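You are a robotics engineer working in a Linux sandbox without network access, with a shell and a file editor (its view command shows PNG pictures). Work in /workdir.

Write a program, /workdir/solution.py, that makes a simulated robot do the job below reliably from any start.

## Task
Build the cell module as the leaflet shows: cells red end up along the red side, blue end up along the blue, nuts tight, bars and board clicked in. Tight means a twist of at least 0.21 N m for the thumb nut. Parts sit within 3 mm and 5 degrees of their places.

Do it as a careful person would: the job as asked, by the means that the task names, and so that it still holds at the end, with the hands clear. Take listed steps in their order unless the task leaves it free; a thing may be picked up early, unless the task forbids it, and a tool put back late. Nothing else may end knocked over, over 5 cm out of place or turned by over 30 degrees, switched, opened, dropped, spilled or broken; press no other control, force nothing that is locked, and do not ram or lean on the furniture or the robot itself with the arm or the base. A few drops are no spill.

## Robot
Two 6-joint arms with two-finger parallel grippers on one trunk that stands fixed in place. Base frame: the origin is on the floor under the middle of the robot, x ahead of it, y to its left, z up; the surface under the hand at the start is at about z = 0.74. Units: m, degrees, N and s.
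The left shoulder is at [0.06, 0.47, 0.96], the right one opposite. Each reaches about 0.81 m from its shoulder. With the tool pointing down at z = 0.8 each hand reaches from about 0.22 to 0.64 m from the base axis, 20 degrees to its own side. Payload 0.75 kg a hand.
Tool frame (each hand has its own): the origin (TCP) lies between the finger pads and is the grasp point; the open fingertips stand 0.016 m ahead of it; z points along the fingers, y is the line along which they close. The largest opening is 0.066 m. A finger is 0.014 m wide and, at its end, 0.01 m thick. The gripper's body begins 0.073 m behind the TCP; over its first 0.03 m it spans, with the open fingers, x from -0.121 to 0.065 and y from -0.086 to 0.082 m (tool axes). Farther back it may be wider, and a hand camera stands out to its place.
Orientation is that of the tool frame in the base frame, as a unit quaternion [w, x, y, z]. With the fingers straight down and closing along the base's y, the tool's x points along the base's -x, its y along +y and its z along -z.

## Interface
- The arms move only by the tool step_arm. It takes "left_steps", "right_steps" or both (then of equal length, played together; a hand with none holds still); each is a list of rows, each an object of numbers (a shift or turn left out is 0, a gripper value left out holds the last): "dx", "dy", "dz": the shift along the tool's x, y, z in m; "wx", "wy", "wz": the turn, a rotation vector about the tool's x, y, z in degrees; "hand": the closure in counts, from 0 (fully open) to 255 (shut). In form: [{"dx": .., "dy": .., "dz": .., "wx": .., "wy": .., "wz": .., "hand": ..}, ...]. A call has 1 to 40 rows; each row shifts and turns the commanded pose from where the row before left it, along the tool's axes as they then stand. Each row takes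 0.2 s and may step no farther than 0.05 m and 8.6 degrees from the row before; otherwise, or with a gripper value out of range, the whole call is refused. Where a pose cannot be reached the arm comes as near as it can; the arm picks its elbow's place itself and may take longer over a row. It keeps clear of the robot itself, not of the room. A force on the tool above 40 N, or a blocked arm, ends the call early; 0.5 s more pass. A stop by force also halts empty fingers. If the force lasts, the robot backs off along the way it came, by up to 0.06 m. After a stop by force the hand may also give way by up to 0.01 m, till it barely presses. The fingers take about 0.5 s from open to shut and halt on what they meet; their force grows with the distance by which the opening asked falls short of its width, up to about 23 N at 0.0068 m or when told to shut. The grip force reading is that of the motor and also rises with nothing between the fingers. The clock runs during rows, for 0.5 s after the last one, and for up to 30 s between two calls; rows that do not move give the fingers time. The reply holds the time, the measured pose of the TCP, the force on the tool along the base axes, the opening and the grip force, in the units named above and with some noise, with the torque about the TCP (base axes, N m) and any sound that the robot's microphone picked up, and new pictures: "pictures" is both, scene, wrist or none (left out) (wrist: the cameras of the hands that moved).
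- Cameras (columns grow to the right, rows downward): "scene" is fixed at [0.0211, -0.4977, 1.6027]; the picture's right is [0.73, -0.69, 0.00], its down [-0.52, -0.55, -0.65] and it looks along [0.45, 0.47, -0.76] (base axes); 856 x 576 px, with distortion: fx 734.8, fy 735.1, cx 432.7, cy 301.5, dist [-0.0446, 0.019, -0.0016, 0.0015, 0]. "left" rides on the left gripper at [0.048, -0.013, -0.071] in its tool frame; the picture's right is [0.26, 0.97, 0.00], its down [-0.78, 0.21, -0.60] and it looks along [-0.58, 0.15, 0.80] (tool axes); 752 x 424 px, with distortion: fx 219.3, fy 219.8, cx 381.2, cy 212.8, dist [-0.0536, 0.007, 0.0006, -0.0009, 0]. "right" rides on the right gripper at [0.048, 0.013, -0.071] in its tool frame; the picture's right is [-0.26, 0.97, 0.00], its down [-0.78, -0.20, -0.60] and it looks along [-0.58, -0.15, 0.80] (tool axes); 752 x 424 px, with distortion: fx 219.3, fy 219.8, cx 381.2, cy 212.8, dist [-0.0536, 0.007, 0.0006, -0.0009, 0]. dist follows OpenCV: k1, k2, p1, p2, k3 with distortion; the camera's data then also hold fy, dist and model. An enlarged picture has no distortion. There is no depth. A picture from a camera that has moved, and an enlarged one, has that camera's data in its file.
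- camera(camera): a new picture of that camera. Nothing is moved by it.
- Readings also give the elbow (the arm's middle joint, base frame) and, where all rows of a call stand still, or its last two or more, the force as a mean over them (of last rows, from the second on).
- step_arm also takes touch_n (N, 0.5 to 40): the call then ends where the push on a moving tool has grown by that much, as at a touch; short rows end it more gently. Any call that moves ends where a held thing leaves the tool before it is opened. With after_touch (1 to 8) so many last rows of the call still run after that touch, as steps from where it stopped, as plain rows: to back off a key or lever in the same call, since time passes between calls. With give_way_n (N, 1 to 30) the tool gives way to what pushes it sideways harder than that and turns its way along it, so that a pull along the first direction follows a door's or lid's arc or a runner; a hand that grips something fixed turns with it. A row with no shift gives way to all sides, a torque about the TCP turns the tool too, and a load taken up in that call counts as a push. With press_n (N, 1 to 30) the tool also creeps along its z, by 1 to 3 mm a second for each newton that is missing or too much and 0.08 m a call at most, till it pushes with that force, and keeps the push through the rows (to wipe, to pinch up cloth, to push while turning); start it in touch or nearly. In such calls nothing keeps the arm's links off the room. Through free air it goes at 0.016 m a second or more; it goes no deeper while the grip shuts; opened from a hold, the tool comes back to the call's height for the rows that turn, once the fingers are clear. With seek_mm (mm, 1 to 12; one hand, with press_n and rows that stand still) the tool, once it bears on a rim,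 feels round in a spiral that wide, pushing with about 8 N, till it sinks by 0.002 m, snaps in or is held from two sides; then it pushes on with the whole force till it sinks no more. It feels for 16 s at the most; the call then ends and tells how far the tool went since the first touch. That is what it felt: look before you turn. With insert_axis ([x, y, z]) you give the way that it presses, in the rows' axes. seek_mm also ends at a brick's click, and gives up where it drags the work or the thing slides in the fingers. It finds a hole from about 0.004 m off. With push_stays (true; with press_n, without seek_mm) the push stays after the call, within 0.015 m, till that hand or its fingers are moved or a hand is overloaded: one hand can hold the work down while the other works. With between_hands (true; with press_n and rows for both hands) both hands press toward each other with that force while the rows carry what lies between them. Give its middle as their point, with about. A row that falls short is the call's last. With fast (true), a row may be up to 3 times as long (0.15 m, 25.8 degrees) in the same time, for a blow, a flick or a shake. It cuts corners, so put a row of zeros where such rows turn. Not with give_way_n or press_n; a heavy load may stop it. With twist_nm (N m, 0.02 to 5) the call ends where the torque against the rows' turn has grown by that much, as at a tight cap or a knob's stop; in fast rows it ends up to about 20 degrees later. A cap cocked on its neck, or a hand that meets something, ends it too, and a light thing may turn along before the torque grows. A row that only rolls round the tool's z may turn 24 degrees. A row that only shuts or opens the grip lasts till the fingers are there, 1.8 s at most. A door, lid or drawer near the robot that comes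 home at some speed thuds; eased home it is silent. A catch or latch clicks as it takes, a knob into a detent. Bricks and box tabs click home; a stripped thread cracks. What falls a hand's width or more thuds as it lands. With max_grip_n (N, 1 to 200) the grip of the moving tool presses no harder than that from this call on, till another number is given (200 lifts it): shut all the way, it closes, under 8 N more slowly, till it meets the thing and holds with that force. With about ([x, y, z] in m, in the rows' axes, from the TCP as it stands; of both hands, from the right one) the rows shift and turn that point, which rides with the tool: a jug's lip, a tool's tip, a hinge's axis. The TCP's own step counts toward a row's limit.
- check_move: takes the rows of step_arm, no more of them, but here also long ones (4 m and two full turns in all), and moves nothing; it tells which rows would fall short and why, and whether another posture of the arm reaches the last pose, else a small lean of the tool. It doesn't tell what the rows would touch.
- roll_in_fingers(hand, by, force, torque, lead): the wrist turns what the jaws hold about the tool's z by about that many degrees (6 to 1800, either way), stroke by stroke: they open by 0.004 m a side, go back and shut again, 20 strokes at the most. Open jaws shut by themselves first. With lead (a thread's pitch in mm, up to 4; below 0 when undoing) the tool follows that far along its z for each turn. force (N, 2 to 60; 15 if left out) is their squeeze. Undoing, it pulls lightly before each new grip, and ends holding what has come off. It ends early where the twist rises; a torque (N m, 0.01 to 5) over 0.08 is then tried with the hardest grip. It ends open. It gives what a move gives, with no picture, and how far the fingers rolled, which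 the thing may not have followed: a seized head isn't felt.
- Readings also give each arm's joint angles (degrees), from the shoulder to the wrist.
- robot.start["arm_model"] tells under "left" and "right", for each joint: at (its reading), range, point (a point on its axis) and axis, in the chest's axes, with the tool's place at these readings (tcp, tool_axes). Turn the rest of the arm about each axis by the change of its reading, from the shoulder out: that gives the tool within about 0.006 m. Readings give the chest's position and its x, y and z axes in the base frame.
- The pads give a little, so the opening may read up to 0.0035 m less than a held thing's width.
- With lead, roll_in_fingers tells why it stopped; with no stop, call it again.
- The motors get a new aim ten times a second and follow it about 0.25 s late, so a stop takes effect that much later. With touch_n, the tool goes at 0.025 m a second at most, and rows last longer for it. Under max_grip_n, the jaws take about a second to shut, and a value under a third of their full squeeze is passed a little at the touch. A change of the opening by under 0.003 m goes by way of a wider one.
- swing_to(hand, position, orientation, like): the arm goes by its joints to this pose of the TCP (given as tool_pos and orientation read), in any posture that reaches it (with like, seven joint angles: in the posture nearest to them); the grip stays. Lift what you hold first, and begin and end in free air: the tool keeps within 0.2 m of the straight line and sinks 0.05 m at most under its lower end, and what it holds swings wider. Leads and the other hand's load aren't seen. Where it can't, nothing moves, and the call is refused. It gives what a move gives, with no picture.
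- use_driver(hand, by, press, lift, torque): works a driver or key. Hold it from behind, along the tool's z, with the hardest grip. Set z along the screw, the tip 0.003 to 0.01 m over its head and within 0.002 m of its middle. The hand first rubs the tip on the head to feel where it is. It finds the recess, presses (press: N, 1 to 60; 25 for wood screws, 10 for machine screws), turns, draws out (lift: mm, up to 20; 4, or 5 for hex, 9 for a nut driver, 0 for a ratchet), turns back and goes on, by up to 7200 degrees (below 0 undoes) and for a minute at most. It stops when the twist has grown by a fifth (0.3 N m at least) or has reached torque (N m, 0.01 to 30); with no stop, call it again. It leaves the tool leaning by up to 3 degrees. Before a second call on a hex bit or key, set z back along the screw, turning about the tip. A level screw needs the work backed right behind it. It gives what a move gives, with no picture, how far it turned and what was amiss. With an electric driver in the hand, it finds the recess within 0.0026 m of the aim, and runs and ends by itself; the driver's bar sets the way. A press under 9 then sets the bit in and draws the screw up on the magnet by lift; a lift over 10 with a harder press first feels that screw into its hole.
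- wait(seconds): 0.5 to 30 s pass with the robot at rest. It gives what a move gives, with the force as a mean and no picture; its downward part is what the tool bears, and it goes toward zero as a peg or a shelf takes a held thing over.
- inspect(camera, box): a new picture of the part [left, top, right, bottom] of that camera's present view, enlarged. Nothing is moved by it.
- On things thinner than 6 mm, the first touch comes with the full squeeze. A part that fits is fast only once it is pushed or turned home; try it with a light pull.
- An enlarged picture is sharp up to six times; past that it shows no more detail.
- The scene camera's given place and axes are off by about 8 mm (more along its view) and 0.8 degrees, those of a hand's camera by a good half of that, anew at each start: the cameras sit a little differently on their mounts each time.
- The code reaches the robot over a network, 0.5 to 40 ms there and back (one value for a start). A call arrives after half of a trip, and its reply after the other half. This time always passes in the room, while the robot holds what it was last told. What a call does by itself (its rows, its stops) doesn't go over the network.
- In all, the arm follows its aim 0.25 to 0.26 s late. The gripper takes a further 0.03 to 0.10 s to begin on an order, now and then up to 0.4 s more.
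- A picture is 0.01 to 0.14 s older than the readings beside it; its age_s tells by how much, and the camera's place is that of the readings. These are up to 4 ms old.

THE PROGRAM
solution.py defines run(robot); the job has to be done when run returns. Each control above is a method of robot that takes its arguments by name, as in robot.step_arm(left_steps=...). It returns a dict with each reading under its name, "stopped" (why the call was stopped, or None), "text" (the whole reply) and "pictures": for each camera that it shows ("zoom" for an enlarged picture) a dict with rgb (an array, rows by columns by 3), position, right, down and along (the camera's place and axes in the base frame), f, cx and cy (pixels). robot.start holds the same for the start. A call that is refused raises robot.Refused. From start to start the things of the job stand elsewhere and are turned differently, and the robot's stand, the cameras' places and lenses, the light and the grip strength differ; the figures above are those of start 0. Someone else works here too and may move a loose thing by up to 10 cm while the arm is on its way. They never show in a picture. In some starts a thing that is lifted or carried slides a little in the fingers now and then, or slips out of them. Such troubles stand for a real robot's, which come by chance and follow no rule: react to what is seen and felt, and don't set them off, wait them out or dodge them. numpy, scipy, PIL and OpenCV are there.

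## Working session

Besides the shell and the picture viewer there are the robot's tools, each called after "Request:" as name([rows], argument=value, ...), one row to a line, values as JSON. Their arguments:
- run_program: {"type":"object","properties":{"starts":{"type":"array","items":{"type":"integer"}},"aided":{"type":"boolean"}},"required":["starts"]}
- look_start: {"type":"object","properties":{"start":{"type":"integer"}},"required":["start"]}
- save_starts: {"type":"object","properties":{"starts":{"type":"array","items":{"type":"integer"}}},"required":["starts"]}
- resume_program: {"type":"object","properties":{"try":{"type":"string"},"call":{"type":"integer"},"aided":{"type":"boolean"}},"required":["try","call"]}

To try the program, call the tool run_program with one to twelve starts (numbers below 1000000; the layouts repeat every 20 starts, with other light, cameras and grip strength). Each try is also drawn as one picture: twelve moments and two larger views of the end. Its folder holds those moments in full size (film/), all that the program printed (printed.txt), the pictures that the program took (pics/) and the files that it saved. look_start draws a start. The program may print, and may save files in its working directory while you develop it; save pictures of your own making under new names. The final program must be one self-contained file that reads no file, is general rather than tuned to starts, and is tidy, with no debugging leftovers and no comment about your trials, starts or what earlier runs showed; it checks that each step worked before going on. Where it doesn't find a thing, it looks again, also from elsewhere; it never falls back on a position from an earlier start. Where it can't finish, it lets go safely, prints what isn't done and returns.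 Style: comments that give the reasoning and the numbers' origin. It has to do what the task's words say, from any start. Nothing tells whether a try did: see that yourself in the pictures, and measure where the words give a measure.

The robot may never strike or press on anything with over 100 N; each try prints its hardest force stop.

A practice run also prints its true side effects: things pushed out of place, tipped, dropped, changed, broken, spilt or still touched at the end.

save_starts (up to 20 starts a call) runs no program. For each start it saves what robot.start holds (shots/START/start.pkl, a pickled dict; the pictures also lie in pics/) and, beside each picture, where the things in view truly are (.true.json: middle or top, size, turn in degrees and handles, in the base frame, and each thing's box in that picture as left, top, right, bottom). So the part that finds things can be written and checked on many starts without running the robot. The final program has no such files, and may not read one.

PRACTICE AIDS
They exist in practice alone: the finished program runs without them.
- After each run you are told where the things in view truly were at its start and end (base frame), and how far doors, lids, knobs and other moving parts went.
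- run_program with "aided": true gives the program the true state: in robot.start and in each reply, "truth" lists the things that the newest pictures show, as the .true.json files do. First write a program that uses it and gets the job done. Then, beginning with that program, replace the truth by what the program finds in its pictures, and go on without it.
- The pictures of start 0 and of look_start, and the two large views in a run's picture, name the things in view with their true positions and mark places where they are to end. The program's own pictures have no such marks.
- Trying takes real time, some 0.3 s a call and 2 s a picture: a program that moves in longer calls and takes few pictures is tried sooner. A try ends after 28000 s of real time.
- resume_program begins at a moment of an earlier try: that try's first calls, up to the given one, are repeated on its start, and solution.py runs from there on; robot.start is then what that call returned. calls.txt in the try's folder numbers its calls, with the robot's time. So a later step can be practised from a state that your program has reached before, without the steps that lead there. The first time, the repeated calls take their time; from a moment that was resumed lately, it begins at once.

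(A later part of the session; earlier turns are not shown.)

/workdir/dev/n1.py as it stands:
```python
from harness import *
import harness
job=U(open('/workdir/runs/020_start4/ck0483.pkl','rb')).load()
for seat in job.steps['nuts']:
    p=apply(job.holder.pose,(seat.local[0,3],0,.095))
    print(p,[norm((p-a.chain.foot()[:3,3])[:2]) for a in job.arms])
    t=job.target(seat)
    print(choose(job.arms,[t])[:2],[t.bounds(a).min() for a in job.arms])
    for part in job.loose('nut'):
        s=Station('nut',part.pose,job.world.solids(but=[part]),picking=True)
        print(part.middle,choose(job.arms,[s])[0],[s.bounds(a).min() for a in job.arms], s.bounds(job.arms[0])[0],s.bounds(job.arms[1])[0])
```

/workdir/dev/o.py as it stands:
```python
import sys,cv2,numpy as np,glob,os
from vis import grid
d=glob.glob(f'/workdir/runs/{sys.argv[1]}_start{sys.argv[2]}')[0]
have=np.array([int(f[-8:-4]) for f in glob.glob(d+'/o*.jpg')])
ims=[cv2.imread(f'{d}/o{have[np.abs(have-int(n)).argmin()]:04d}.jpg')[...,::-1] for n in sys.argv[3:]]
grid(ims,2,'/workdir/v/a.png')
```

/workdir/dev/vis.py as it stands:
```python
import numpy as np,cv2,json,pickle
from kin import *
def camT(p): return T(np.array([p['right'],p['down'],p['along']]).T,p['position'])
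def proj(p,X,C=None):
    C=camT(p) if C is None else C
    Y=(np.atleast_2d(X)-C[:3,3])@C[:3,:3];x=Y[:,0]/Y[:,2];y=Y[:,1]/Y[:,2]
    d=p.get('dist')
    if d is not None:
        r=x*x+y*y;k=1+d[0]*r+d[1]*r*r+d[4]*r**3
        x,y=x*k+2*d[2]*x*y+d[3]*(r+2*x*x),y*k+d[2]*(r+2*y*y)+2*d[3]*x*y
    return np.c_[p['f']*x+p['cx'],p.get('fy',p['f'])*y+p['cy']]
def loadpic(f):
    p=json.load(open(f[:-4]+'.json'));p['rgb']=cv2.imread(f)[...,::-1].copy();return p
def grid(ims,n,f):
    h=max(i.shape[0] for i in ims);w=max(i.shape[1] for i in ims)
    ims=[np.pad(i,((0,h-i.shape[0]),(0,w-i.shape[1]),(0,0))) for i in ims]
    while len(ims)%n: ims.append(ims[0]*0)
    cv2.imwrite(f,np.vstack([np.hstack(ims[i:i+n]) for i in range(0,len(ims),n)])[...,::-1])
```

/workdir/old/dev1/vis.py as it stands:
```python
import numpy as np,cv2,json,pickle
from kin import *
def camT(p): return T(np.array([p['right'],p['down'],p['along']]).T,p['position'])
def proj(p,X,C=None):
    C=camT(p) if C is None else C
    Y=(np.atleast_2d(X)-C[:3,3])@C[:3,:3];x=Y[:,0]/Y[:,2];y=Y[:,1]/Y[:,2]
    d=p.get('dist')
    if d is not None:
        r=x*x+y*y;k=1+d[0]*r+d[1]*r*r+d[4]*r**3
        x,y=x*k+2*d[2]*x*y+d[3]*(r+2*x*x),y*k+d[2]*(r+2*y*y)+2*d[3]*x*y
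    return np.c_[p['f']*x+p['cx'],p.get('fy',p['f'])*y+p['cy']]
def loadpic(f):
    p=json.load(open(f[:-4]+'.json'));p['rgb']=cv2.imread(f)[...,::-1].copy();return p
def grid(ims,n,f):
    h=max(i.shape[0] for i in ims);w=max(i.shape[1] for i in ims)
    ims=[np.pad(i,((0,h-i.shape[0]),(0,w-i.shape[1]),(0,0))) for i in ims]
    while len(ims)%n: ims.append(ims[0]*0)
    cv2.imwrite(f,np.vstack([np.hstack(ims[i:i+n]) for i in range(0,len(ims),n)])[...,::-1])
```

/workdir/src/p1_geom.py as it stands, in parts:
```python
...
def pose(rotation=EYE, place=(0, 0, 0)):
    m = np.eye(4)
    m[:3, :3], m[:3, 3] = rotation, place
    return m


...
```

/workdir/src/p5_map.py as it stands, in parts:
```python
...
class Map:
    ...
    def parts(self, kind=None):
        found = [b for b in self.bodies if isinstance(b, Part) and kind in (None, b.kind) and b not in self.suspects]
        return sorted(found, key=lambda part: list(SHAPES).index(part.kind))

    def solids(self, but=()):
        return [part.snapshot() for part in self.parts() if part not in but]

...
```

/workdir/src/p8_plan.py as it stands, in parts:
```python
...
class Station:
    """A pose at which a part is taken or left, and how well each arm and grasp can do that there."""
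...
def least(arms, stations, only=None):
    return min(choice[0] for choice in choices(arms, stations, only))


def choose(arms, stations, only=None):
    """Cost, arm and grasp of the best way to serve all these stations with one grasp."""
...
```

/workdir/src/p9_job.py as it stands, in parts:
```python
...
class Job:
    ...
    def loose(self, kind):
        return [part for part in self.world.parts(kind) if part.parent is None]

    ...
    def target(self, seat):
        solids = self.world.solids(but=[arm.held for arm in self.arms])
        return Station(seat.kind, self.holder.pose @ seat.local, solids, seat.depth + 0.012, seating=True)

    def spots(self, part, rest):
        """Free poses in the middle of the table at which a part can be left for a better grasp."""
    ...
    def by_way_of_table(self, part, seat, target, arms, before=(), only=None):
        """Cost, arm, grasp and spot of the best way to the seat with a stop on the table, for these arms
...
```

```bash
cd /workdir; dev/L 020 13 220 | awk '/fetch red bar/{f=1} f' | head -120
```

```text
907 t=1407 fetch red bar right 24 cost 4.994 (497.4 -142.6 755.0)
917 t=1431 took red bar [-1.3 -0.7 -0.4|0.2 -0.0 0.0] 0.0114
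   look#919 1 red bar=1.00/0.96/0.5 
919 t=1432 deliver right 24 4.718 7.956
   look#923 3 red bar=1.00/0.97/0.5 
   look#925 4 red bar=0.99/0.98/0.5 
926 t=1448 above [0.8 -1.0 8.8|-0.2 -0.1 0.0]
  !#930 heard: snap
930 t=1451 sunk [0.7 -2.4 -0.7|-0.2 0.2 0.4] 1
934 t=1454 left [-0.2 0.0 -0.1|0.5 0.0 0.0] verdict 3 1
934 t=1454 fetch blue bar right 24 cost 7.172 (636.4 -139.6 755.2)
   look#938 4 leaflet=0.58/0.83/0.8 
943 t=1471 took blue bar [0.4 0.5 0.1|-0.1 0.1 0.1] 0.0114
   look#945 1 blue bar=1.00/0.98/0.6 
945 t=1473 deliver right 24 4.775 7.866
   look#949 5 blue bar=0.99/1.00/0.5 nut=0.67/0.88/1.0 cell=0.00/0.99/0.2 
   look#951 4 blue bar=0.94/1.00/0.5 cell=0.00/0.45/0.2 
952 t=1487 above [0.9 1.6 8.7|0.5 -0.4 0.1]
  !#956 heard: snap
956 t=1491 sunk [2.0 0.4 -0.9|0.8 -0.1 0.4] 1
  !#958 heard: pop
   look#960 4 nut=0.63/0.88/1.0 cell=0.00/0.99/0.2 
960 t=1494 left [0.2 -0.1 -0.1|0.4 -0.1 0.0] verdict 3 1
960 t=1494 fetch blue bar left 0 cost 5.127 (409.0 41.2 836.4)
  !#969 heard: snap
969 t=1524 took blue bar [-0.4 0.4 0.9|0.0 -0.0 -0.0] 0.012
  !#970 heard: pop
   look#971 5 blue bar=0.84/0.94/0.2 
971 t=1526 deliver left 0 0.4459 inf
   look#975 6 blue bar=0.85/0.97/0.2 
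   look#977 4 blue bar=0.59/0.89/0.2 nut=0.53/1.01/0.6 
978 t=1535 above [0.8 -0.5 10.4|-0.1 -0.1 0.1]
  !#982 heard: snap
982 t=1539 sunk [0.5 1.3 1.8|0.3 -0.1 -0.2] 1
  !#984 heard: pop
986 t=1543 left [0.1 -0.3 -0.2|-1.0 0.1 -0.0] verdict 3 1
986 t=1543 fetch blue bar left 0 cost 5.064 (409.1 40.7 836.2)
   look#989 8 red bar=0.64/0.97/0.9 
  !#994 heard: snap
994 t=1557 took blue bar [-0.4 1.2 1.1|-0.1 -0.2 -0.3] 0.0115
  !#995 heard: pop
996 t=1558 slid? [-0.5 0.0 1.1|-0.0 -0.2 0.0]
996 t=1558 deliver left 0 0.4484 inf
   look#1000 4 red bar=0.58/0.83/0.7 
1000 t=1563 slid? [-0.5 0.0 1.1|-0.0 -0.2 0.0]
   look#1002 3 nut=0.57/1.01/0.7 
1002 t=1565 slid? [-0.5 0.0 1.1|-0.0 -0.2 0.0]
1003 t=1567 above [-0.3 -1.2 8.5|-0.1 0.0 -0.1]
  !#1007 heard: snap
1007 t=1570 sunk [0.1 -0.7 -1.1|-0.1 0.1 0.0] 1
  !#1008 heard: pop
1011 t=1573 left [-0.1 -0.7 -0.1|0.1 0.7 0.0] verdict 3 1
1011 t=1573 fetch blue bar left 0 cost 5.568 (408.8 41.4 836.3)
   look#1014 7 red bar=0.35/0.97/0.8 
  !#1018 heard: snap
1019 t=1588 took blue bar [0.2 0.4 0.1|0.0 0.1 -0.1] 0.0115
  !#1020 heard: pop
1021 t=1589 slid? [0.3 0.0 0.1|0.0 0.1 0.0]
1021 t=1589 deliver left 0 0.4503 inf
1025 t=1594 slid? [0.3 0.0 0.1|0.0 0.1 0.0]
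   look#1027 3 top=0.69/0.83/0.4 nut=0.55/1.01/0.7 
1027 t=1596 slid? [0.3 0.0 0.1|0.0 0.1 0.0]
1028 t=1598 above [-0.6 0.1 10.5|-0.0 0.1 0.0]
  !#1033 heard: snap
1033 t=1601 sunk [0.5 -0.3 -0.5|-0.2 -0.1 -0.0] 1
  !#1034 heard: pop
1037 t=1605 left [0.2 -0.5 -0.3|-0.4 0.3 -0.0] verdict 3 1
1037 t=1605 fetch red bar left 0 cost 3.914 (385.7 91.2 835.6)
   look#1042 5 top=0.94/0.43/0.3 
  !#1045 heard: pop
1045 t=1620 took red bar [0.4 0.5 0.5|-0.1 0.2 0.1] 0.0116
   look#1047 4 red bar=0.77/0.50/0.2 
1047 t=1622 deliver left 0 0.4463 inf
1051 t=1628 slid? [7.4 -0.2 3.3|-0.1 -0.6 -1.2]
   look#1053 3 red bar=0.60/0.75/0.2 rack=0.64/0.90/0.3 red bar=0.04/0.80/0.5 
1053 t=1629 slid? [7.4 -0.2 3.3|-0.1 -0.6 -1.2]
1054 t=1632 above [-0.5 -0.3 10.6|-0.1 0.0 0.2]
1061 t=1640 sunk [0.4 0.6 2.5|0.3 0.0 -0.3] 0
   look#1063 3 red bar=0.34/0.58/0.5 rack=0.62/0.92/0.3 red bar=0.54/0.64/0.4 cell=0.00/0.79/0.2 
1063 t=1640 slid? [7.4 -0.2 3.3|-0.1 -0.6 -1.2]
1063 t=1640 seen [0.4 -1.3 2.5|0.5 -0.2 -0.5]
   look#1066 3 red bar=0.42/0.57/0.4 rack=0.62/0.91/0.3 red bar=0.50/0.59/0.5 
1066 t=1646 slid? [7.4 -0.2 3.3|-0.1 -0.6 -1.2]
1067 t=1648 above [-0.1 0.1 11.1|-0.0 0.0 0.1]
1075 t=1657 sunk [0.3 1.2 1.9|0.3 0.0 -0.3] 0
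   look#1077 3 red bar=0.23/0.72/0.5 rack=0.62/0.92/0.3 red bar=0.21/0.61/0.5 
1077 t=1657 slid? [7.4 -0.2 3.3|-0.1 -0.6 -1.2]
1077 t=1657 seen [0.3 0.5 2.2|0.6 -0.0 -0.3]
   look#1080 3 red bar=0.29/0.63/0.5 rack=0.62/0.90/0.3 red bar=0.28/0.60/0.5 
1080 t=1663 slid? [7.4 -0.2 3.3|-0.1 -0.6 -1.2]
1081 t=1666 above [0.2 0.6 11.1|0.2 0.0 0.1]
1089 t=1674 sunk [-0.2 1.7 2.1|0.5 0.1 -0.0] 0
   look#1091 3 red bar=0.31/0.74/0.5 rack=0.59/0.92/0.3 red bar=0.08/0.68/0.5 
1091 t=1675 slid? [7.4 -0.2 3.3|-0.1 -0.6 -1.2]
1091 t=1675 seen [-0.0 0.7 2.1|0.6 -0.0 -0.0]
   look#1094 3 red bar=0.19/0.57/0.5 rack=0.67/0.91/0.3 red bar=0.60/0.73/0.5 
1094 t=1680 slid? [7.4 -0.2 3.3|-0.1 -0.6 -1.2]
1095 t=1684 above [0.1 -0.1 9.7|-0.0 -0.0 -0.1]
1102 t=1691 sunk [-0.0 1.5 1.9|0.5 0.1 -0.2] 0
   look#1104 3 red bar=0.68/0.75/0.5 rack=0.64/0.92/0.3 red bar=0.25/0.55/0.5 
1104 t=1692 slid? [7.4 -0.2 3.3|-0.1 -0.6 -1.2]
1104 t=1692 seen [0.2 0.3 2.2|0.7 -0.0 -0.3]
   look#1107 3 rack=0.60/0.93/0.3 red bar=0.32/0.55/0.5 
1107 t=1697 slid? [7.4 -0.2 3.3|-0.1 -0.6 -1.2]
1108 t=1700 above [-0.1 0.4 11.5|-0.1 0.1 -0.1]
1116 t=1709 sunk [0.0 1.2 2.1|0.3 0.2 -0.1] 0
   look#1118 3 red bar=0.01/0.61/0.5 rack=0.62/0.91/0.3 red bar=0.64/0.76/0.5 
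1118 t=1709 slid? [7.4 -0.2 3.3|-0.1 -0.6 -1.2]
1118 t=1709 seen [0.4 0.4 2.2|0.5 0.1 -0.1]
   look#1121 3 red bar=0.14/0.55/0.5 rack=0.67/0.91/0.4 red bar=0.13/0.55/0.5 
1121 t=1715 slid? [7.4 -0.2 3.3|-0.1 -0.6 -1.2]
1122 t=1717 above [-0.2 1.2 12.2|0.4 0.2 0.1]
1130 t=1726 sunk [-0.3 1.6 2.3|0.3 0.1 -0.3] 0
   look#1132 3 red bar=0.16/0.56/0.5 rack=0.54/0.92/0.3 red bar=0.04/0.62/0.5 
1132 t=1727 slid? [7.4 -0.2 3.3|-0.1 -0.6 -1.2]
1132 t=1727 seen [0.2 0.7 2.4|0.4 -0.2 -0.3]
   look#1135 3 red bar=0.29/0.63/0.5 rack=0.59/0.94/0.3 red bar=0.29/0.49/0.5 
1135 t=1732 slid? [7.4 -0.2 3.3|-0.1 -0.6 -1.2]
1136 t=1734 above [0.6 0.2 10.6|0.0 -0.0 -0.3]
1143 t=1742 sunk [0.3 1.1 2.1|0.4 0.1 -0.0] 0
```

```bash
cd /workdir; cat >> dev/n1.py <<'E'
seat=job.steps['nuts'][0];t=job.target(seat)
for part in job.loose('nut'):
    s=Station('nut',part.pose,job.world.solids(but=[part]),picking=True)
    print('up',part.pose[:3,2],job.by_way_of_table(part,seat,t,job.arms,[s])[0],len(list(job.spots(part,seat.rest))))
print([(p.kind,np.round(p.middle,3)) for p in job.world.parts() if p.parent is None])
print([np.round(w[:2,3],2).tolist() for w in job.spots(part,seat.rest)])
E
cd dev; python n1.py | tail -4
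```

```text
up [-0.0017  0.0002  1.    ] inf 91
up [-0.0003  0.0001  1.    ] inf 84
[('holder', array([0.397, 0.054, 0.788])), ('rack', array([0.391, 0.283, 0.751])), ('leaflet', array([ 0.815, -0.123,  0.871])), ('red bar', array([ 0.55 , -0.19 ,  0.755])), ('blue bar', array([ 0.53 , -0.362,  0.755])), ('board', array([0.6  , 0.032, 0.764])), ('stand', array([0.6  , 0.032, 0.747])), ('nut', array([ 0.458, -0.047,  0.749])), ('nut', array([ 0.656, -0.106,  0.749]))]
[[0.34, -0.36], [0.34, -0.33], [0.34, -0.3], [0.34, -0.27], [0.34, -0.24], [0.34, -0.21], [0.34, -0.18], [0.34, -0.15], [0.34, -0.12], [0.34, -0.09], [0.34, -0.06], [0.37, -0.36], [0.37, -0.33], [0.37, -0.3], [0.37, -0.27], [0.37, -0.24], [0.37, -0.21], [0.37, -0.18], [0.37, -0.15], [0.37, -0.12], [0.37, -0.09], [0.37, -0.06], [0.4, -0.36], [0.4, -0.33], [0.4, -0.3], [0.4, -0.27], [0.4, -0.24], [0.4, -0.21], [0.4, -0.18], [0.4, -0.15], [0.4, -0.12], [0.4, -0.09], [0.43, -0.36], [0.43, -0.33], [0.43, -0.3], [0.43, -0.27], [0.43, -0.24], [0.43, -0.21], [0.43, -0.18], [0.43, -0.15], [0.43, -0.12], [0.46, -0.36], [0.46, -0.3], [0.46, -0.27], [0.46, -0.24], [0.46, -0.21], [0.46, -0.15], [0.46, -0.12], [0.46, 0.15], [0.46, 0.18], [0.49, -0.27], [0.49, -0.24], [0.49, -0.12], [0.49, 0.15], [0.49, 0.18], [0.49, 0.21], [0.49, 0.24], [0.52, -0.27], [0.52, -0.24], [0.52, -0.12], [0.52, -0.09], [0.52, -0.06], [0.52, -0.03], [0.52, 0.12], [0.52, 0.15], [0.52, 0.18], [0.52, 0.21], [0.52, 0.24], [0.52, 0.27], [0.52, 0.3], [0.52, 0.33], [0.55, -0.27], [0.55, -0.12], [0.55, -0.09], [0.55, -0.06], [0.55, 0.12], [0.55, 0.15], [0.55, 0.18], [0.55, 0.21], [0.55, 0.24], [0.55, 0.27], [0.55, 0.3], [0.55, 0.33], [0.55, 0.36]]
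```

```bash
cd /workdir; cat >> dev/n1.py <<'E'
part=job.loose('nut')[0];s=Station('nut',part.pose,job.world.solids(but=[part]),picking=True)
others=job.world.solids(but=[part])
for w in job.spots(part,seat.rest):
    sp=Station('nut',w,others)
    if w[1,3]>0: print('S',w[:2,3].round(2),least(job.arms,[s,sp]),least(job.arms,[sp,t]),choose(job.arms,[s,sp])[0],choose(job.arms,[sp,t])[0])
E
cd dev; python n1.py | grep ^S
```

```text
S [0.46 0.15] 1.9178132941299055 5.6983713939667455e-05 inf 0.2565391168824165
S [0.46 0.18] 1.9544521165002475 0.0004464071244648948 inf 0.09197572736319246
S [0.49 0.15] 1.880500689621286 0.00029294029175862214 inf 0.22426355187091812
S [0.49 0.18] 1.917051704333065 0.0006131278814846319 inf 0.08683783577490882
S [0.49 0.21] 1.9490323582785722 0.0001001682143691321 inf 0.08632487610779331
S [0.49 0.24] 1.9647115104002895 9.459069162496067e-05 inf 0.08631929858504915
S [0.52 0.12] 1.8034690987748359 0.4130541243284042 inf 0.7353892005724851
S [0.52 0.15] 1.8366340853280045 0.0022077194611371895 inf 0.10716586362741701
S [0.52 0.18] 1.8714177879726626 0.00024156599569291138 inf 0.0864662738891171
S [0.52 0.21] 1.8927150614885537 2.816153000102205e-05 inf 0.08625286942342521
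S [0.52 0.24] 1.9147073614702776 0.00030558180695510395 inf 0.08653028970037929
S [0.52 0.27] 1.9379151927698333 0.0004955231866956783 inf 0.08672023108011986
S [0.52 0.3 ] 1.9616404681300705 4.3127481940355376e-05 inf 0.08626783537536455
S [0.52 0.33] 1.9851161181806745 0.0002398031827579567 inf 0.08646451107618214
S [0.55 0.12] 1.7934552855871357 inf inf inf
S [0.55 0.15] 1.7929402518728614 1.1451564271712389 inf 1.231381135064663
S [0.55 0.18] 1.8206517448334505 0.07221674340801605 inf 0.15844145130144022
S [0.55 0.21] 1.844361792707003 0.00010568961254360239 inf 0.08633039750596778
S [0.55 0.24] 1.8644641902165642 0.000618795224357092 inf 0.08684350311778127
S [0.55 0.27] 1.8851075217785773 0.00024319270779809215 inf 0.08646790060122228
S [0.55 0.3 ] 1.9030221858261873 3.281090814173696e-05 inf 0.08625751880156592
S [0.55 0.33] 1.9203870255355926 0.0004189131689203885 inf 0.08664362106234458
S [0.55 0.36] 1.9408736480263036 0.0003282972637412828 inf 0.08655300515716546
```

```bash
cd /workdir; awk '/#926 /{f=1} /#1036 /{f=0} f' runs/020_start13/spy.txt | cut -c1-200
```

```text
  #926 t=1448 step_arm r 3  [0.3816, 0.0836, 0.8603] F [4.2, 3.5, 3.2] w 0.0114 
  #927 t=1448 step_arm r 1  [0.3821, 0.0826, 0.8566] F [-4.8, -6.6, 3.5] w 0.0114 
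      goal 5.8 [0.7 0.3 5.1|0.2 -0.1 0.2]
  #928 t=1449 step_arm r 1  [0.3813, 0.0841, 0.8542] F [-1.0, 0.1, 3.0] w 0.0114 
      goal 2.8 [0.8 -1.7 2.6|-0.2 0.0 0.2]
  #929 t=1450 step_arm r 1  [0.3814, 0.0842, 0.854] F [1.3, 1.8, 7.5] w 0.0114 
      goal -0.2 [0.6 -1.9 2.4|-0.3 0.1 0.1]
  #930 t=1451 step_arm r 1  [0.381, 0.0846, 0.8509] F [-0.4, -0.2, 13.1] w 0.0115 heard: snap
      goal -3.2 [0.7 -2.4 -0.7|-0.2 0.2 0.4]
  #931 t=1451 step_arm r 1  [0.3808, 0.0841, 0.8506] F [4.7, 8.5, -4.8] w 0.0115 
  #932 t=1452 step_arm r 1  [0.3815, 0.085, 0.8533] F [-7.0, -9.0, -0.5] w 0.0187 
  #933 t=1454 step_arm r 6  [0.3817, 0.0847, 0.8847] F [2.0, 3.3, -6.9] w 0.0187 
  #935 t=1460 step_arm r 5  [0.3813, 0.0863, 0.9435] F [-4.3, -7.5, -2.6] w 0.0187 
  #936 t=1463 step_arm r 11  [0.6309, -0.1485, 0.952] F [25.3, 10.5, 2.0] w 0.0662 
  #937 t=1464 step_arm r 5  [0.631, -0.1446, 0.8971] F [12.6, 5.2, 3.1] w 0.0662 
  #939 t=1467 step_arm r 8  [0.6296, -0.1481, 0.8045] F [3.7, 1.7, 4.1] w 0.0262 
  #941 t=1469 step_arm r 5  [0.6291, -0.1487, 0.7765] F [-2.3, -1.2, 5.3] w 0.0262 
  #942 t=1470 step_arm r 3  [0.6307, -0.1483, 0.7716] F [-1.2, -0.6, 3.5] w 0.0262 
  #943 t=1471 step_arm r 1  [0.631, -0.1483, 0.7715] F [-22.4, -10.2, 5.1] w 0.0114 
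  #944 t=1473 step_arm r 5  [0.629, -0.1496, 0.7943] F [5.2, 3.0, -8.5] w 0.0114 
  #946 t=1479 step_arm r 10  [0.6301, -0.1508, 0.945] F [-18.0, -8.2, -4.7] w 0.0114 
  #947 t=1482 step_arm r 10  [0.4036, 0.0349, 0.9511] F [18.8, 23.6, 0.9] w 0.0114 
  #948 t=1483 step_arm r 4  [0.4054, 0.0337, 0.8988] F [2.1, 2.6, 3.9] w 0.0114 
  #950 t=1485 step_arm r 3  [0.4066, 0.0354, 0.8719] F [0.5, 1.9, 4.2] w 0.0114 
  #952 t=1487 step_arm r 3  [0.4054, 0.034, 0.8603] F [-10.1, -11.7, 0.9] w 0.0114 
  #953 t=1488 step_arm r 1  [0.4061, 0.0363, 0.8591] F [14.0, 18.9, -2.9] w 0.0114 
      goal 5.7 [-1.1 -0.6 7.5|-0.1 0.2 -0.1]
  #954 t=1489 step_arm r 1  [0.4046, 0.0367, 0.8572] F [-12.4, -16.0, 4.3] w 0.0115 
      goal 2.7 [0.2 -1.6 5.6|-0.1 0.1 0.1]
  #955 t=1490 step_arm r 1  [0.4039, 0.037, 0.8556] F [-8.7, -11.9, 5.2] w 0.0115 
      goal -0.3 [0.7 -2.3 4.0|-0.2 -0.0 0.5]
  #956 t=1491 step_arm r 3  [0.4036, 0.0345, 0.8507] F [4.3, 6.6, 4.3] w 0.0115 heard: snap
  #957 t=1492 step_arm r 1  [0.4035, 0.0341, 0.8504] F [-5.1, -8.5, 7.1] w 0.0115 
  #958 t=1493 step_arm r 1  [0.4037, 0.0343, 0.8509] F [-7.6, -9.1, -2.5] w 0.0189 heard: pop
  #959 t=1494 step_arm r 6  [0.4033, 0.0344, 0.8848] F [1.7, 2.3, -6.9] w 0.0189 
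  #961 t=1500 step_arm r 5  [0.4031, 0.0361, 0.9512] F [-16.0, -20.1, -5.6] w 0.0189 
  #962 t=1508 step_arm r 40  [0.2583, -0.4198, 1.0254] F [7.1, 2.4, 3.8] w 0.0189 
  #963 t=1516 step_arm l 37  [0.4022, 0.0411, 0.9522] F [-16.7, 19.7, -7.1] w 0.0657 
  #965 t=1520 step_arm l 8  [0.4015, 0.0409, 0.8828] F [4.0, -3.8, 4.5] w 0.0256 
  #967 t=1522 step_arm l 5  [0.4026, 0.0392, 0.8583] F [2.9, -2.9, 5.3] w 0.0256 
  #968 t=1523 step_arm l 3  [0.4021, 0.0392, 0.851] F [2.3, -3.7, 4.7] w 0.0256 
  #969 t=1524 step_arm l 1  [0.4022, 0.0392, 0.8505] F [-6.8, 10.8, 15.3] w 0.012 heard: snap
  #970 t=1526 step_arm l 5  [0.4021, 0.0394, 0.8775] F [3.8, -4.8, -6.6] w 0.0119 heard: pop
  #972 t=1529 step_arm l 5  [0.4026, 0.0412, 0.9486] F [-13.5, 16.8, -5.2] w 0.0119 
  #973 t=1530 step_arm l 2  [0.4025, 0.0402, 0.9517] F [-13.8, 18.9, -5.3] w 0.0119 
  #974 t=1531 step_arm l 4  [0.4021, 0.0402, 0.8971] F [1.8, -2.8, 5.7] w 0.0119 
  #976 t=1533 step_arm l 3  [0.4019, 0.0409, 0.8662] F [-7.1, 9.8, 0.3] w 0.0119 
  #978 t=1535 step_arm l 3  [0.4009, 0.041, 0.8585] F [4.6, -5.8, 4.9] w 0.0119 
  #979 t=1536 step_arm l 1  [0.401, 0.0411, 0.8564] F [-1.3, 0.2, 4.0] w 0.0119 
      goal 7.4 [0.6 -0.7 8.1|-0.1 0.0 -0.2]
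  #980 t=1537 step_arm l 1  [0.4015, 0.0399, 0.8545] F [-8.5, 10.2, 1.4] w 0.0119 
      goal 4.4 [0.7 0.8 6.2|0.3 -0.1 -0.3]
  #981 t=1538 step_arm l 1  [0.4014, 0.0395, 0.8541] F [-6.3, 7.0, 5.2] w 0.0119 
      goal 1.4 [1.0 1.1 5.7|0.4 -0.2 -0.3]
  #982 t=1539 step_arm l 3  [0.4019, 0.0394, 0.8503] F [4.9, -6.9, 7.8] w 0.012 heard: snap
  #983 t=1540 step_arm l 1  [0.4018, 0.0397, 0.8504] F [-10.8, 13.9, -6.5] w 0.0119 
  #984 t=1541 step_arm l 1  [0.4018, 0.0394, 0.8512] F [-6.7, 9.2, 0.2] w 0.0187 heard: pop
  #985 t=1543 step_arm l 6  [0.4024, 0.0391, 0.885] F [-0.6, 0.2, -6.8] w 0.0187 
  #987 t=1548 step_arm l 5  [0.4016, 0.0397, 0.9523] F [-16.0, 19.2, -6.0] w 0.0187 
  #988 t=1549 step_arm l 1  [0.4039, 0.0395, 0.9606] F [-16.6, 20.2, -6.1] w 0.066 
  #990 t=1552 step_arm l 8  [0.4036, 0.0395, 0.888] F [2.9, -3.2, 5.3] w 0.0261 
  #992 t=1555 step_arm l 5  [0.4025, 0.0385, 0.8587] F [2.2, -2.6, 4.7] w 0.0261 
  #993 t=1556 step_arm l 3  [0.4015, 0.0382, 0.8511] F [-2.9, 4.0, 4.8] w 0.0261 
  #994 t=1557 step_arm l 1  [0.4024, 0.039, 0.8504] F [-0.6, -0.3, 14.2] w 0.0115 heard: snap
  #995 t=1558 step_arm l 5  [0.4019, 0.0397, 0.8767] F [-0.3, 0.8, -7.5] w 0.0115 heard: pop
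  #997 t=1561 step_arm l 5  [0.4019, 0.0407, 0.9507] F [-14.7, 21.1, -7.1] w 0.0115 
  #998 t=1562 step_arm l 2  [0.4031, 0.0394, 0.9499] F [19.6, -24.6, 3.9] w 0.0115 
  #999 t=1563 step_arm l 4  [0.4028, 0.0399, 0.8978] F [2.4, -2.9, 4.3] w 0.0115 
  #1001 t=1565 step_arm l 3  [0.4028, 0.0397, 0.87] F [1.7, -2.8, 3.2] w 0.0115 
  #1003 t=1567 step_arm l 3  [0.4024, 0.0402, 0.8597] F [4.9, -5.3, 3.9] w 0.0115 
  #1004 t=1568 step_arm l 1  [0.4022, 0.0392, 0.8571] F [-9.0, 11.3, 0.2] w 0.0115 
      goal 5.5 [0.4 -0.5 5.9|-0.2 -0.0 -0.1]
  #1005 t=1568 step_arm l 1  [0.4022, 0.0395, 0.8535] F [5.5, -6.1, 8.9] w 0.0115 
      goal 2.5 [0.2 -0.7 2.3|0.0 -0.0 -0.0]
  #1006 t=1569 step_arm l 1  [0.4027, 0.0393, 0.8518] F [-2.1, 4.4, 2.1] w 0.0115 
      goal -0.5 [-0.2 -0.4 0.5|-0.2 0.1 -0.4]
  #1007 t=1570 step_arm l 1  [0.4023, 0.0395, 0.8502] F [7.8, -11.1, 9.1] w 0.0116 heard: snap
      goal -3.5 [0.1 -0.7 -1.1|-0.1 0.1 0.0]
  #1008 t=1571 step_arm l 1  [0.4016, 0.0393, 0.8502] F [-4.3, 4.8, -1.8] w 0.0115 heard: pop
  #1009 t=1572 step_arm l 1  [0.402, 0.0394, 0.8503] F [1.1, -1.3, -2.2] w 0.0187 
  #1010 t=1573 step_arm l 6  [0.4023, 0.0393, 0.8844] F [1.1, 0.0, -7.0] w 0.0187 
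  #1012 t=1579 step_arm l 5  [0.4025, 0.0408, 0.949] F [-13.4, 16.2, -5.8] w 0.0187 
  #1013 t=1580 step_arm l 1  [0.4022, 0.0387, 0.9641] F [-3.6, 1.9, -6.4] w 0.0658 
  #1015 t=1583 step_arm l 8  [0.4026, 0.0404, 0.8882] F [2.1, -3.0, 5.0] w 0.0262 
  #1017 t=1586 step_arm l 5  [0.4022, 0.0387, 0.8581] F [1.7, -1.8, 4.4] w 0.0262 
  #1018 t=1587 step_arm l 3  [0.402, 0.0388, 0.8501] F [-1.0, 0.9, 8.8] w 0.0259 heard: snap
  #1019 t=1588 step_arm l 1  [0.4019, 0.0386, 0.8501] F [3.6, -3.4, 0.5] w 0.0115 
  #1020 t=1589 step_arm l 5  [0.4011, 0.0396, 0.8775] F [1.1, -0.5, -8.0] w 0.0114 heard: pop
  #1022 t=1592 step_arm l 5  [0.4002, 0.0409, 0.9517] F [-15.5, 18.8, -6.0] w 0.0114 
  #1023 t=1592 step_arm l 1  [0.4036, 0.0386, 0.9514] F [-14.8, 18.6, -5.2] w 0.0114 
  #1024 t=1594 step_arm l 4  [0.4035, 0.038, 0.8963] F [2.7, -3.2, 5.1] w 0.0114 
  #1026 t=1596 step_arm l 3  [0.4025, 0.0393, 0.8697] F [3.0, -3.2, 4.0] w 0.0114 
  #1028 t=1598 step_arm l 3  [0.4035, 0.0386, 0.8609] F [3.0, -2.6, 4.0] w 0.0114 
  #1029 t=1598 step_arm l 1  [0.4018, 0.0382, 0.8582] F [2.9, -3.8, 3.5] w 0.0114 
      goal 7.5 [1.2 -0.2 7.8|-0.0 -0.2 0.1]
  #1030 t=1599 step_arm l 1  [0.402, 0.0382, 0.8552] F [-0.1, 0.4, 3.3] w 0.0114 
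      goal 4.5 [1.0 -0.3 4.7|-0.2 -0.0 0.0]
  #1031 t=1600 step_arm l 1  [0.403, 0.0385, 0.8539] F [1.0, -3.6, 5.3] w 0.0114 
      goal 1.5 [-0.1 0.0 3.5|0.0 0.0 0.0]
  #1032 t=1601 step_arm l 1  [0.4026, 0.0391, 0.8511] F [1.3, -3.7, 5.5] w 0.0114 
      goal -1.5 [-0.0 -0.8 0.6|-0.1 0.0 -0.0]
  #1033 t=1601 step_arm l 1  [0.4024, 0.0384, 0.85] F [0.4, -1.3, 14.2] w 0.0115 heard: snap
      goal -4.5 [0.5 -0.3 -0.5|-0.2 -0.1 -0.0]
  #1034 t=1602 step_arm l 1  [0.402, 0.0382, 0.85] F [-1.7, 1.6, -2.1] w 0.0114 heard: pop
  #1035 t=1603 step_arm l 1  [0.4022, 0.0384, 0.8502] F [-1.2, 3.7, -1.6] w 0.0187 
```

```bash
cd /workdir; for r in 017 018 019; do echo == $r; grep -E "fetch|heard|sunk|left \[|END|TROUBLE" runs/${r}_start2/log.txt | tail -32 | cut -c1-140; done; ls runs/020_start13 | grep -v -E "^(o|s|ck)[0-9]"; ls runs/020_start13/film
```

```text
== 017
523 t=909 fetch nut right 8 cost 3.875 (616.8 -232.1 749.1)
546 t=943 fetch nut right 0 cost 0.1659 (521.6 -299.5 749.2)
571 t=975 sunk [-0.2 0.0 -1.7|0.2 0.2 0.1]
577 t=980 left [0.2 -0.2 -0.2|1.0 -0.4 0.0]
648 t=1089 fetch nut right 32 cost 8.206 (610.6 -29.8 749.0)
672 t=1128 fetch nut right 0 cost 0.4445 (340.5 32.5 749.3)
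695 t=1163 sunk [0.2 1.5 -1.1|0.4 0.1 -0.1]
701 t=1168 left [0.2 0.1 -0.4|0.8 -0.6 0.0]
== 018
1061 t=1536 fetch red bar right 0 cost 0.6201 (523.1 -180.6 754.9)
1084 t=1572 sunk [1.2 -1.5 -0.4|-0.0 -0.2 -0.3]
1090 t=1578 left [0.1 0.6 0.3|-0.4 -0.1 0.3]
1090 t=1578 fetch blue bar right 0 cost 0.589 (551.9 -414.9 755.2)
1113 t=1611 sunk [0.1 0.3 -1.0|0.4 -0.0 0.1]
1119 t=1616 left [0.3 0.7 0.3|-1.3 0.6 0.2]
1119 t=1616 fetch board right 8 cost 1.72 (570.4 -156.3 763.6)
1144 t=1651 sunk [0.0 -0.7 0.2|-0.7 0.6 -0.1]
1150 t=1657 left [0.4 0.2 0.2|-0.6 0.1 0.1]
== 019
880 t=0 fetch blue bar right 0 cost 0.5756 (551.7 -415.0 755.3)
932 t=1432 sunk [-7.5 15.5 2.7|4.3 1.8 2.7]
986 t=1480 sunk [93.3 90.1 -6.3|7.5 0.1 -7.0]
992 t=1484 left [0.0 0.0 0.0|0.0 0.0 0.0]
992 t=1484 fetch board right 8 cost 1.76 (577.2 -155.6 763.7)
1061 t=1553 sunk [55.5 54.9 -2.3|4.1 0.1 -6.7]
1067 t=1558 left [0.0 0.0 0.0|0.0 0.0 0.0]
calls.txt
film
film.png
log.txt
pics
printed.txt
solution.py
spy.txt
00_0s.png
01_80s.png
02_143s.png
03_235s.png
04_368s.png
05_581s.png
06_806s.png
07_1052s.png
08_1294s.png
09_1598s.png
10_1966s.png
11_2345s.png
```

```bash
cd /workdir; grep -n -E "snap|pop" runs/018_start2/spy.txt runs/019_start2/spy.txt runs/020_start14/spy.txt| cut -c1-220 | head -40; awk '/#1100 /{f=1} /#1120 /{f=0} f' runs/018_start2/spy.txt | cut -c1-200
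```

```text
runs/018_start2/spy.txt:195:  #1082 t=1569 step_arm r 9  [0.3838, -0.1013, 0.8496] F [5.0, 5.4, 21.2] w 0.0119 heard: snap
runs/018_start2/spy.txt:220:  #1110 t=1607 step_arm r 1  [0.4408, -0.103, 0.8512] F [3.2, 3.3, 3.5] w 0.0116 heard: snap
runs/018_start2/spy.txt:228:  #1116 t=1613 step_arm r 1  [0.4407, -0.1031, 0.8513] F [1.3, 1.3, -1.6] w 0.0116 heard: pop
runs/018_start2/spy.txt:252:  #1141 t=1648 step_arm r 1  [0.4109, -0.102, 0.8677] F [2.0, 1.5, 3.6] w 0.039 heard: snap
runs/018_start2/spy.txt:254:  #1142 t=1648 step_arm r 1  [0.4112, -0.1018, 0.8673] F [0.0, 0.4, 9.1] w 0.039 heard: pop
runs/019_start2/spy.txt:22:  #906 t=1410 step_arm r 1  [0.4443, -0.0858, 0.8502] F [-7.3, -5.3, 4.4] w 0.0114 heard: snap
runs/019_start2/spy.txt:28:  #912 t=1418 step_arm r 1  [0.4447, -0.0854, 0.8518] F [-0.2, -0.5, -6.2] w 0.0114 heard: pop
runs/019_start2/spy.txt:31:  #915 t=1420 step_arm r 1  [0.4441, -0.0858, 0.8502] F [4.3, 4.5, 7.9] w 0.0114 heard: snap
runs/019_start2/spy.txt:45:  #929 t=1430 step_arm r 1  [0.4545, -0.0772, 0.8538] F [-11.4, -9.3, 1.2] w 0.0116 heard: pop
runs/019_start2/spy.txt:48:  #932 t=1432 step_arm r 1  [0.4559, -0.078, 0.8532] F [5.2, 6.4, 14.4] w 0.0115 heard: snap
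runs/019_start2/spy.txt:50:  #935 t=1437 step_arm r 9  [0.4455, -0.0878, 0.8787] F [7.0, 6.1, -6.5] w 0.0115 heard: pop
  #1100 t=1593 step_arm r 5  [0.5513, -0.4191, 0.7994] F [2.6, 1.8, -8.4] w 0.0116 
  #1101 t=1596 step_arm r 10  [0.55, -0.4195, 0.9478] F [3.8, 0.6, -7.1] w 0.0116 
  #1102 t=1599 step_arm r 14  [0.4428, -0.1056, 0.9507] F [-12.9, -12.3, -3.4] w 0.0116 
  #1103 t=1600 step_arm r 4  [0.4427, -0.103, 0.896] F [1.1, 0.1, 3.3] w 0.0116 
  #1105 t=1603 step_arm r 3  [0.4404, -0.1028, 0.8706] F [1.1, 0.9, 3.1] w 0.0116 
  #1107 t=1605 step_arm r 3  [0.4406, -0.103, 0.8616] F [-0.5, -0.7, 3.1] w 0.0116 
  #1108 t=1606 step_arm r 1  [0.4411, -0.1028, 0.8581] F [1.2, 1.0, 4.9] w 0.0116 
      goal 6.8 [-0.3 0.3 6.3|-0.1 0.1 -0.1]
  #1109 t=1606 step_arm r 1  [0.4404, -0.103, 0.8552] F [0.3, 0.3, 3.2] w 0.0116 
      goal 3.8 [0.0 -0.4 3.4|-0.1 0.1 -0.1]
  #1110 t=1607 step_arm r 1  [0.4408, -0.103, 0.8512] F [3.2, 3.3, 3.5] w 0.0116 heard: snap
      goal 0.8 [0.1 0.2 -0.7|0.4 0.1 -0.0]
  #1111 t=1608 step_arm r 1  [0.4409, -0.103, 0.8512] F [-12.9, -11.3, 2.6] w 0.0116 
      goal -2.2 [0.2 0.1 -0.6|0.1 -0.0 -0.0]
  #1112 t=1608 step_arm r 1  [0.4411, -0.103, 0.851] F [-0.1, 0.9, 13.2] w 0.0116 
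      goal -5.2 [0.1 0.3 -0.8|0.1 0.1 0.1]
  #1113 t=1611 step_arm r 9  [0.441, -0.1029, 0.8508] F [3.0, 3.5, 28.1] w 0.0116 
  #1114 t=1612 step_arm r 1  [0.4409, -0.103, 0.8511] F [-1.2, 0.6, -2.1] w 0.0116 
  #1116 t=1613 step_arm r 1  [0.4407, -0.1031, 0.8513] F [1.3, 1.3, -1.6] w 0.0116 heard: pop
  #1117 t=1614 step_arm r 1  [0.4409, -0.103, 0.8507] F [9.8, 10.2, -1.4] w 0.0187 
  #1118 t=1616 step_arm r 6  [0.4408, -0.1031, 0.8852] F [3.2, 2.4, -7.3] w 0.0187 
```

```bash
cd /workdir; python dev/o.py 020 13 934 960 986 1011; ls start0/pics; grep -n -i -E "snap|pop" runs/020_start13/calls.txt | head -5
```

```text
000_left.json
000_left.png
000_right.json
000_right.png
000_scene.json
000_scene.png
```

View /workdir/v/a.png

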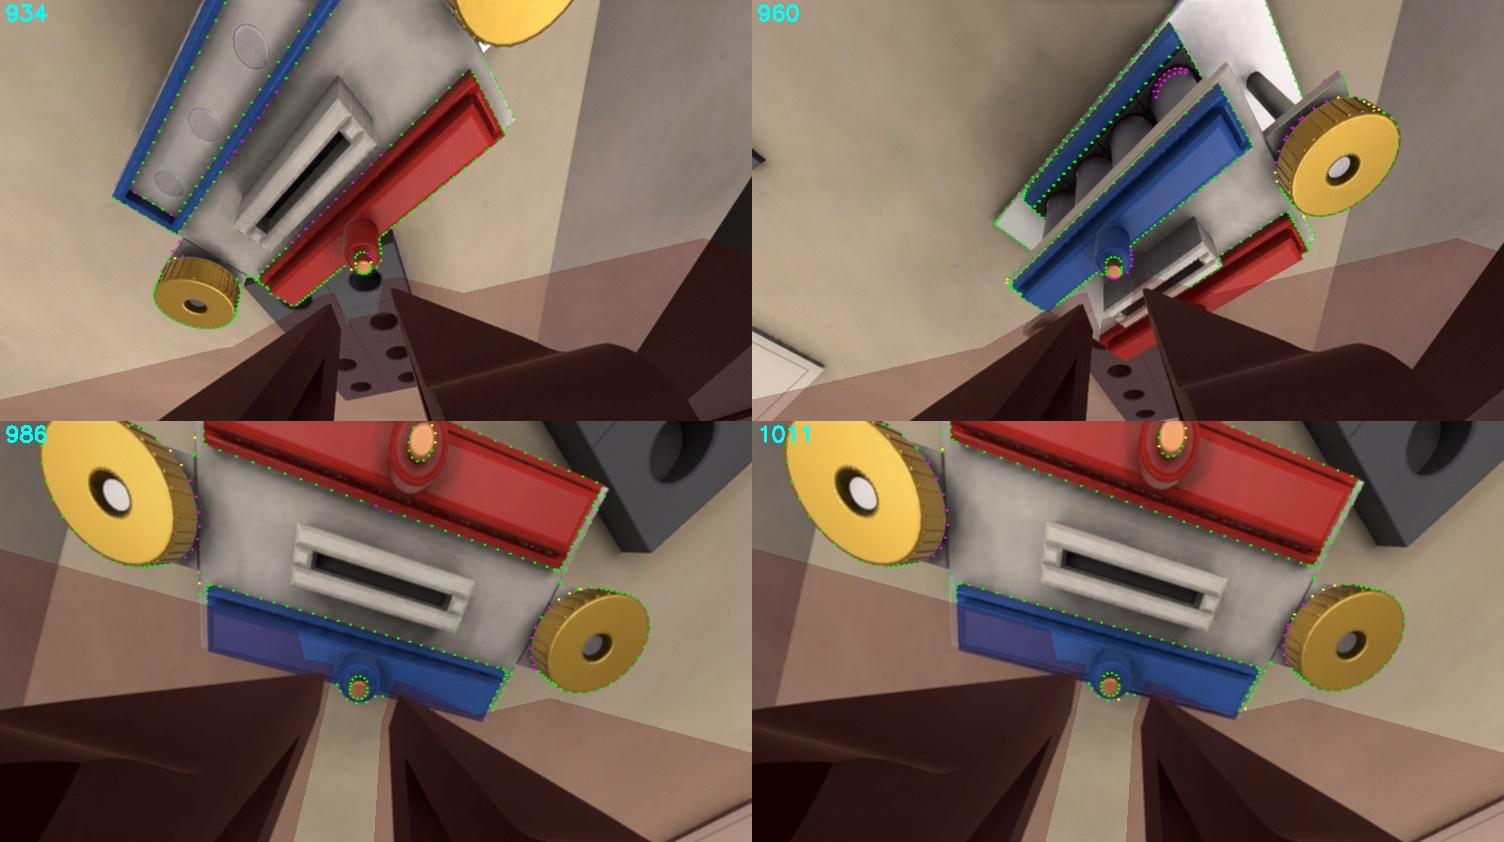

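```bash
cd /workdir; grep -h -E "left \[" runs/020_start*/log.txt | awk '{print $(NF-1)}' | sort | uniq -c; for d in runs/020_start*; do awk -v d=$d '/fetch/{k=$4} /sunk/{n++} /left \[/{printf "%s:%d:v%s ", substr(k,1,2), n, $(NF-1); n=0} END{print d}' $d/log.txt; done; grep -h -E "left \[" runs/020_start*/log.txt | grep -v "verdict 3" | head -30
```

```text
     84 3
st:1:v3 ce:1:v3 ce:1:v3 ce:1:v3 ce:1:v3 ce:1:v3 ce:1:v3 ce:1:v3 ce:1:v3 runs/020_start0
st:1:v3 ce:1:v3 ce:1:v3 ce:1:v3 ce:1:v3 ce:1:v3 ce:1:v3 ce:1:v3 ce:1:v3 runs/020_start1
st:2:v3 ce:1:v3 ce:1:v3 ce:1:v3 ce:1:v3 ce:1:v3 ce:1:v3 ce:1:v3 ce:1:v3 to:1:v3 nu:1:v3 nu:1:v3 re:1:v3 bl:1:v3 bl:1:v3 bl:1:v3 bl:1:v3 runs/020_start13
st:1:v3 ce:1:v3 ce:1:v3 ce:1:v3 ce:1:v3 ce:1:v3 ce:1:v3 ce:1:v3 ce:3:v3 to:1:v3 nu:1:v3 nu:1:v3 runs/020_start14
st:2:v3 ce:1:v3 ce:1:v3 ce:2:v3 ce:1:v3 ce:1:v3 ce:1:v3 ce:1:v3 ce:1:v3 runs/020_start3
st:1:v3 ce:1:v3 ce:1:v3 ce:1:v3 ce:1:v3 ce:1:v3 ce:1:v3 ce:1:v3 ce:1:v3 to:1:v3 runs/020_start4
st:1:v3 ce:1:v3 ce:1:v3 ce:1:v3 ce:1:v3 ce:1:v3 ce:1:v3 ce:1:v3 ce:1:v3 runs/020_start5
st:11:v3 ce:1:v3 ce:1:v3 ce:1:v3 ce:1:v3 ce:1:v3 ce:1:v3 ce:1:v3 ce:3:v3 runs/020_start6
```

```bash
cd /workdir; dev/L 020 6 200 | awk '/fetch strip/{f=1} /fetch cell/{f=0} f' | head -90
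```

```text
24 t=78 fetch strip right 0 cost 0.5225 (598.3 -376.7 762.1)
   look#28 4 leaflet=0.68/0.88/0.2 
33 t=104 took strip [-0.5 -1.5 1.1|0.3 0.3 -0.1] 0.0246
   look#35 2 strip=1.00/0.99/0.8 
35 t=105 deliver right 0 0.3522 inf
   look#39 4 strip=1.00/0.74/0.8 
   look#41 4 strip=1.00/0.73/0.8 
42 t=120 above [-0.9 -1.3 20.6|0.0 0.0 0.1]
47 t=124 sunk [-1.0 2.0 13.9|0.3 0.4 -0.0] 0
   look#49 3 strip=1.00/0.93/0.8 
49 t=125 seen [-0.1 3.5 14.1|0.2 -0.4 0.1]
   look#52 4 strip=1.00/0.83/0.8 
53 t=132 above [0.6 1.0 20.1|0.1 0.2 -0.1]
58 t=136 sunk [-0.8 1.4 14.0|0.3 0.1 -0.1] 0
   look#60 3 strip=0.99/0.76/0.8 
60 t=137 seen [0.2 2.7 13.9|0.2 -0.6 -0.0]
   look#63 4 strip=0.97/0.85/0.8 
64 t=143 above [2.3 -3.9 18.5|-0.7 -0.4 -0.0]
68 t=146 sunk [-1.9 1.9 14.4|0.3 0.1 -0.2] 0
   look#70 3 strip=0.96/0.97/0.8 
70 t=147 seen [-2.9 5.6 15.7|0.6 -0.1 -0.2]
   look#73 4 strip=0.97/0.97/0.8 
74 t=153 above [-1.8 0.9 20.9|0.0 0.2 0.1]
79 t=157 sunk [-1.2 1.2 13.8|0.4 0.2 0.1] 0
   look#81 3 strip=0.96/0.95/0.8 
81 t=158 seen [-0.7 2.6 13.9|0.2 -0.4 -0.0]
   look#84 4 strip=0.97/0.97/0.8 
85 t=164 above [-0.8 -0.7 19.9|0.0 0.1 -0.2]
89 t=167 sunk [0.0 1.0 13.9|0.4 0.1 0.0] 0
   look#91 3 strip=0.99/0.95/0.8 
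91 t=168 seen [0.6 2.8 14.1|0.2 -0.4 -0.0]
   look#94 4 strip=0.98/0.81/0.8 
95 t=174 above [-0.8 -0.5 20.1|0.0 0.2 0.3]
99 t=177 sunk [-1.0 2.2 14.1|0.5 0.2 -0.0] 0
   look#101 3 strip=0.96/0.96/0.8 
101 t=178 seen [-1.2 4.8 15.4|0.6 -0.3 -0.2]
   look#104 4 strip=0.97/0.94/0.8 
105 t=184 above [-0.6 -0.3 20.6|0.1 0.2 0.1]
110 t=188 sunk [-2.3 2.9 14.1|0.5 0.5 -0.2] 0
   look#112 3 strip=0.94/0.93/0.8 
112 t=189 seen [-1.1 4.1 14.1|0.2 -0.7 -0.2]
   look#115 4 strip=1.00/0.92/0.8 
116 t=195 above [0.9 0.1 19.7|0.2 -0.2 -0.1]
120 t=198 sunk [-2.1 0.3 14.1|0.4 0.3 0.2] 0
   look#122 3 strip=0.97/0.93/0.8 
122 t=199 seen [-0.5 1.3 13.9|0.1 -0.6 0.3]
124 t=203 TROUBLE the strip wouldn't go in
126 t=206 deliver right 0 0.353 inf
   look#129 4 strip=0.97/0.96/0.8 
   look#131 3 strip=0.96/0.93/0.8 
132 t=212 above [-1.8 0.1 20.2|0.1 0.2 0.2]
137 t=216 sunk [-0.2 2.2 13.8|0.4 0.2 -0.2] 0
   look#139 3 strip=1.00/0.81/0.8 
139 t=217 seen [0.2 4.6 14.0|0.6 -0.3 -0.1]
   look#142 4 strip=0.99/0.94/0.8 
143 t=223 above [0.5 0.9 20.8|-0.1 -0.1 -0.1]
148 t=227 sunk [-1.4 3.1 13.7|0.7 0.2 -0.0] 0
   look#150 3 strip=0.96/0.77/0.8 
150 t=227 seen [-0.9 5.4 13.9|0.7 -0.3 -0.2]
   look#153 4 strip=0.97/0.76/0.8 
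154 t=233 above [0.3 -0.8 19.7|0.2 0.0 0.0]
163 t=240 sunk [-1.3 -1.0 -0.4|0.2 0.0 0.1] 0
   look#165 2 strip=0.98/0.87/0.7 
165 t=241 seen [-0.2 0.5 -0.1|-0.1 -0.6 -0.0]
169 t=245 left [-0.1 -0.0 0.1|0.0 -0.6 -0.1] verdict 3 0
```

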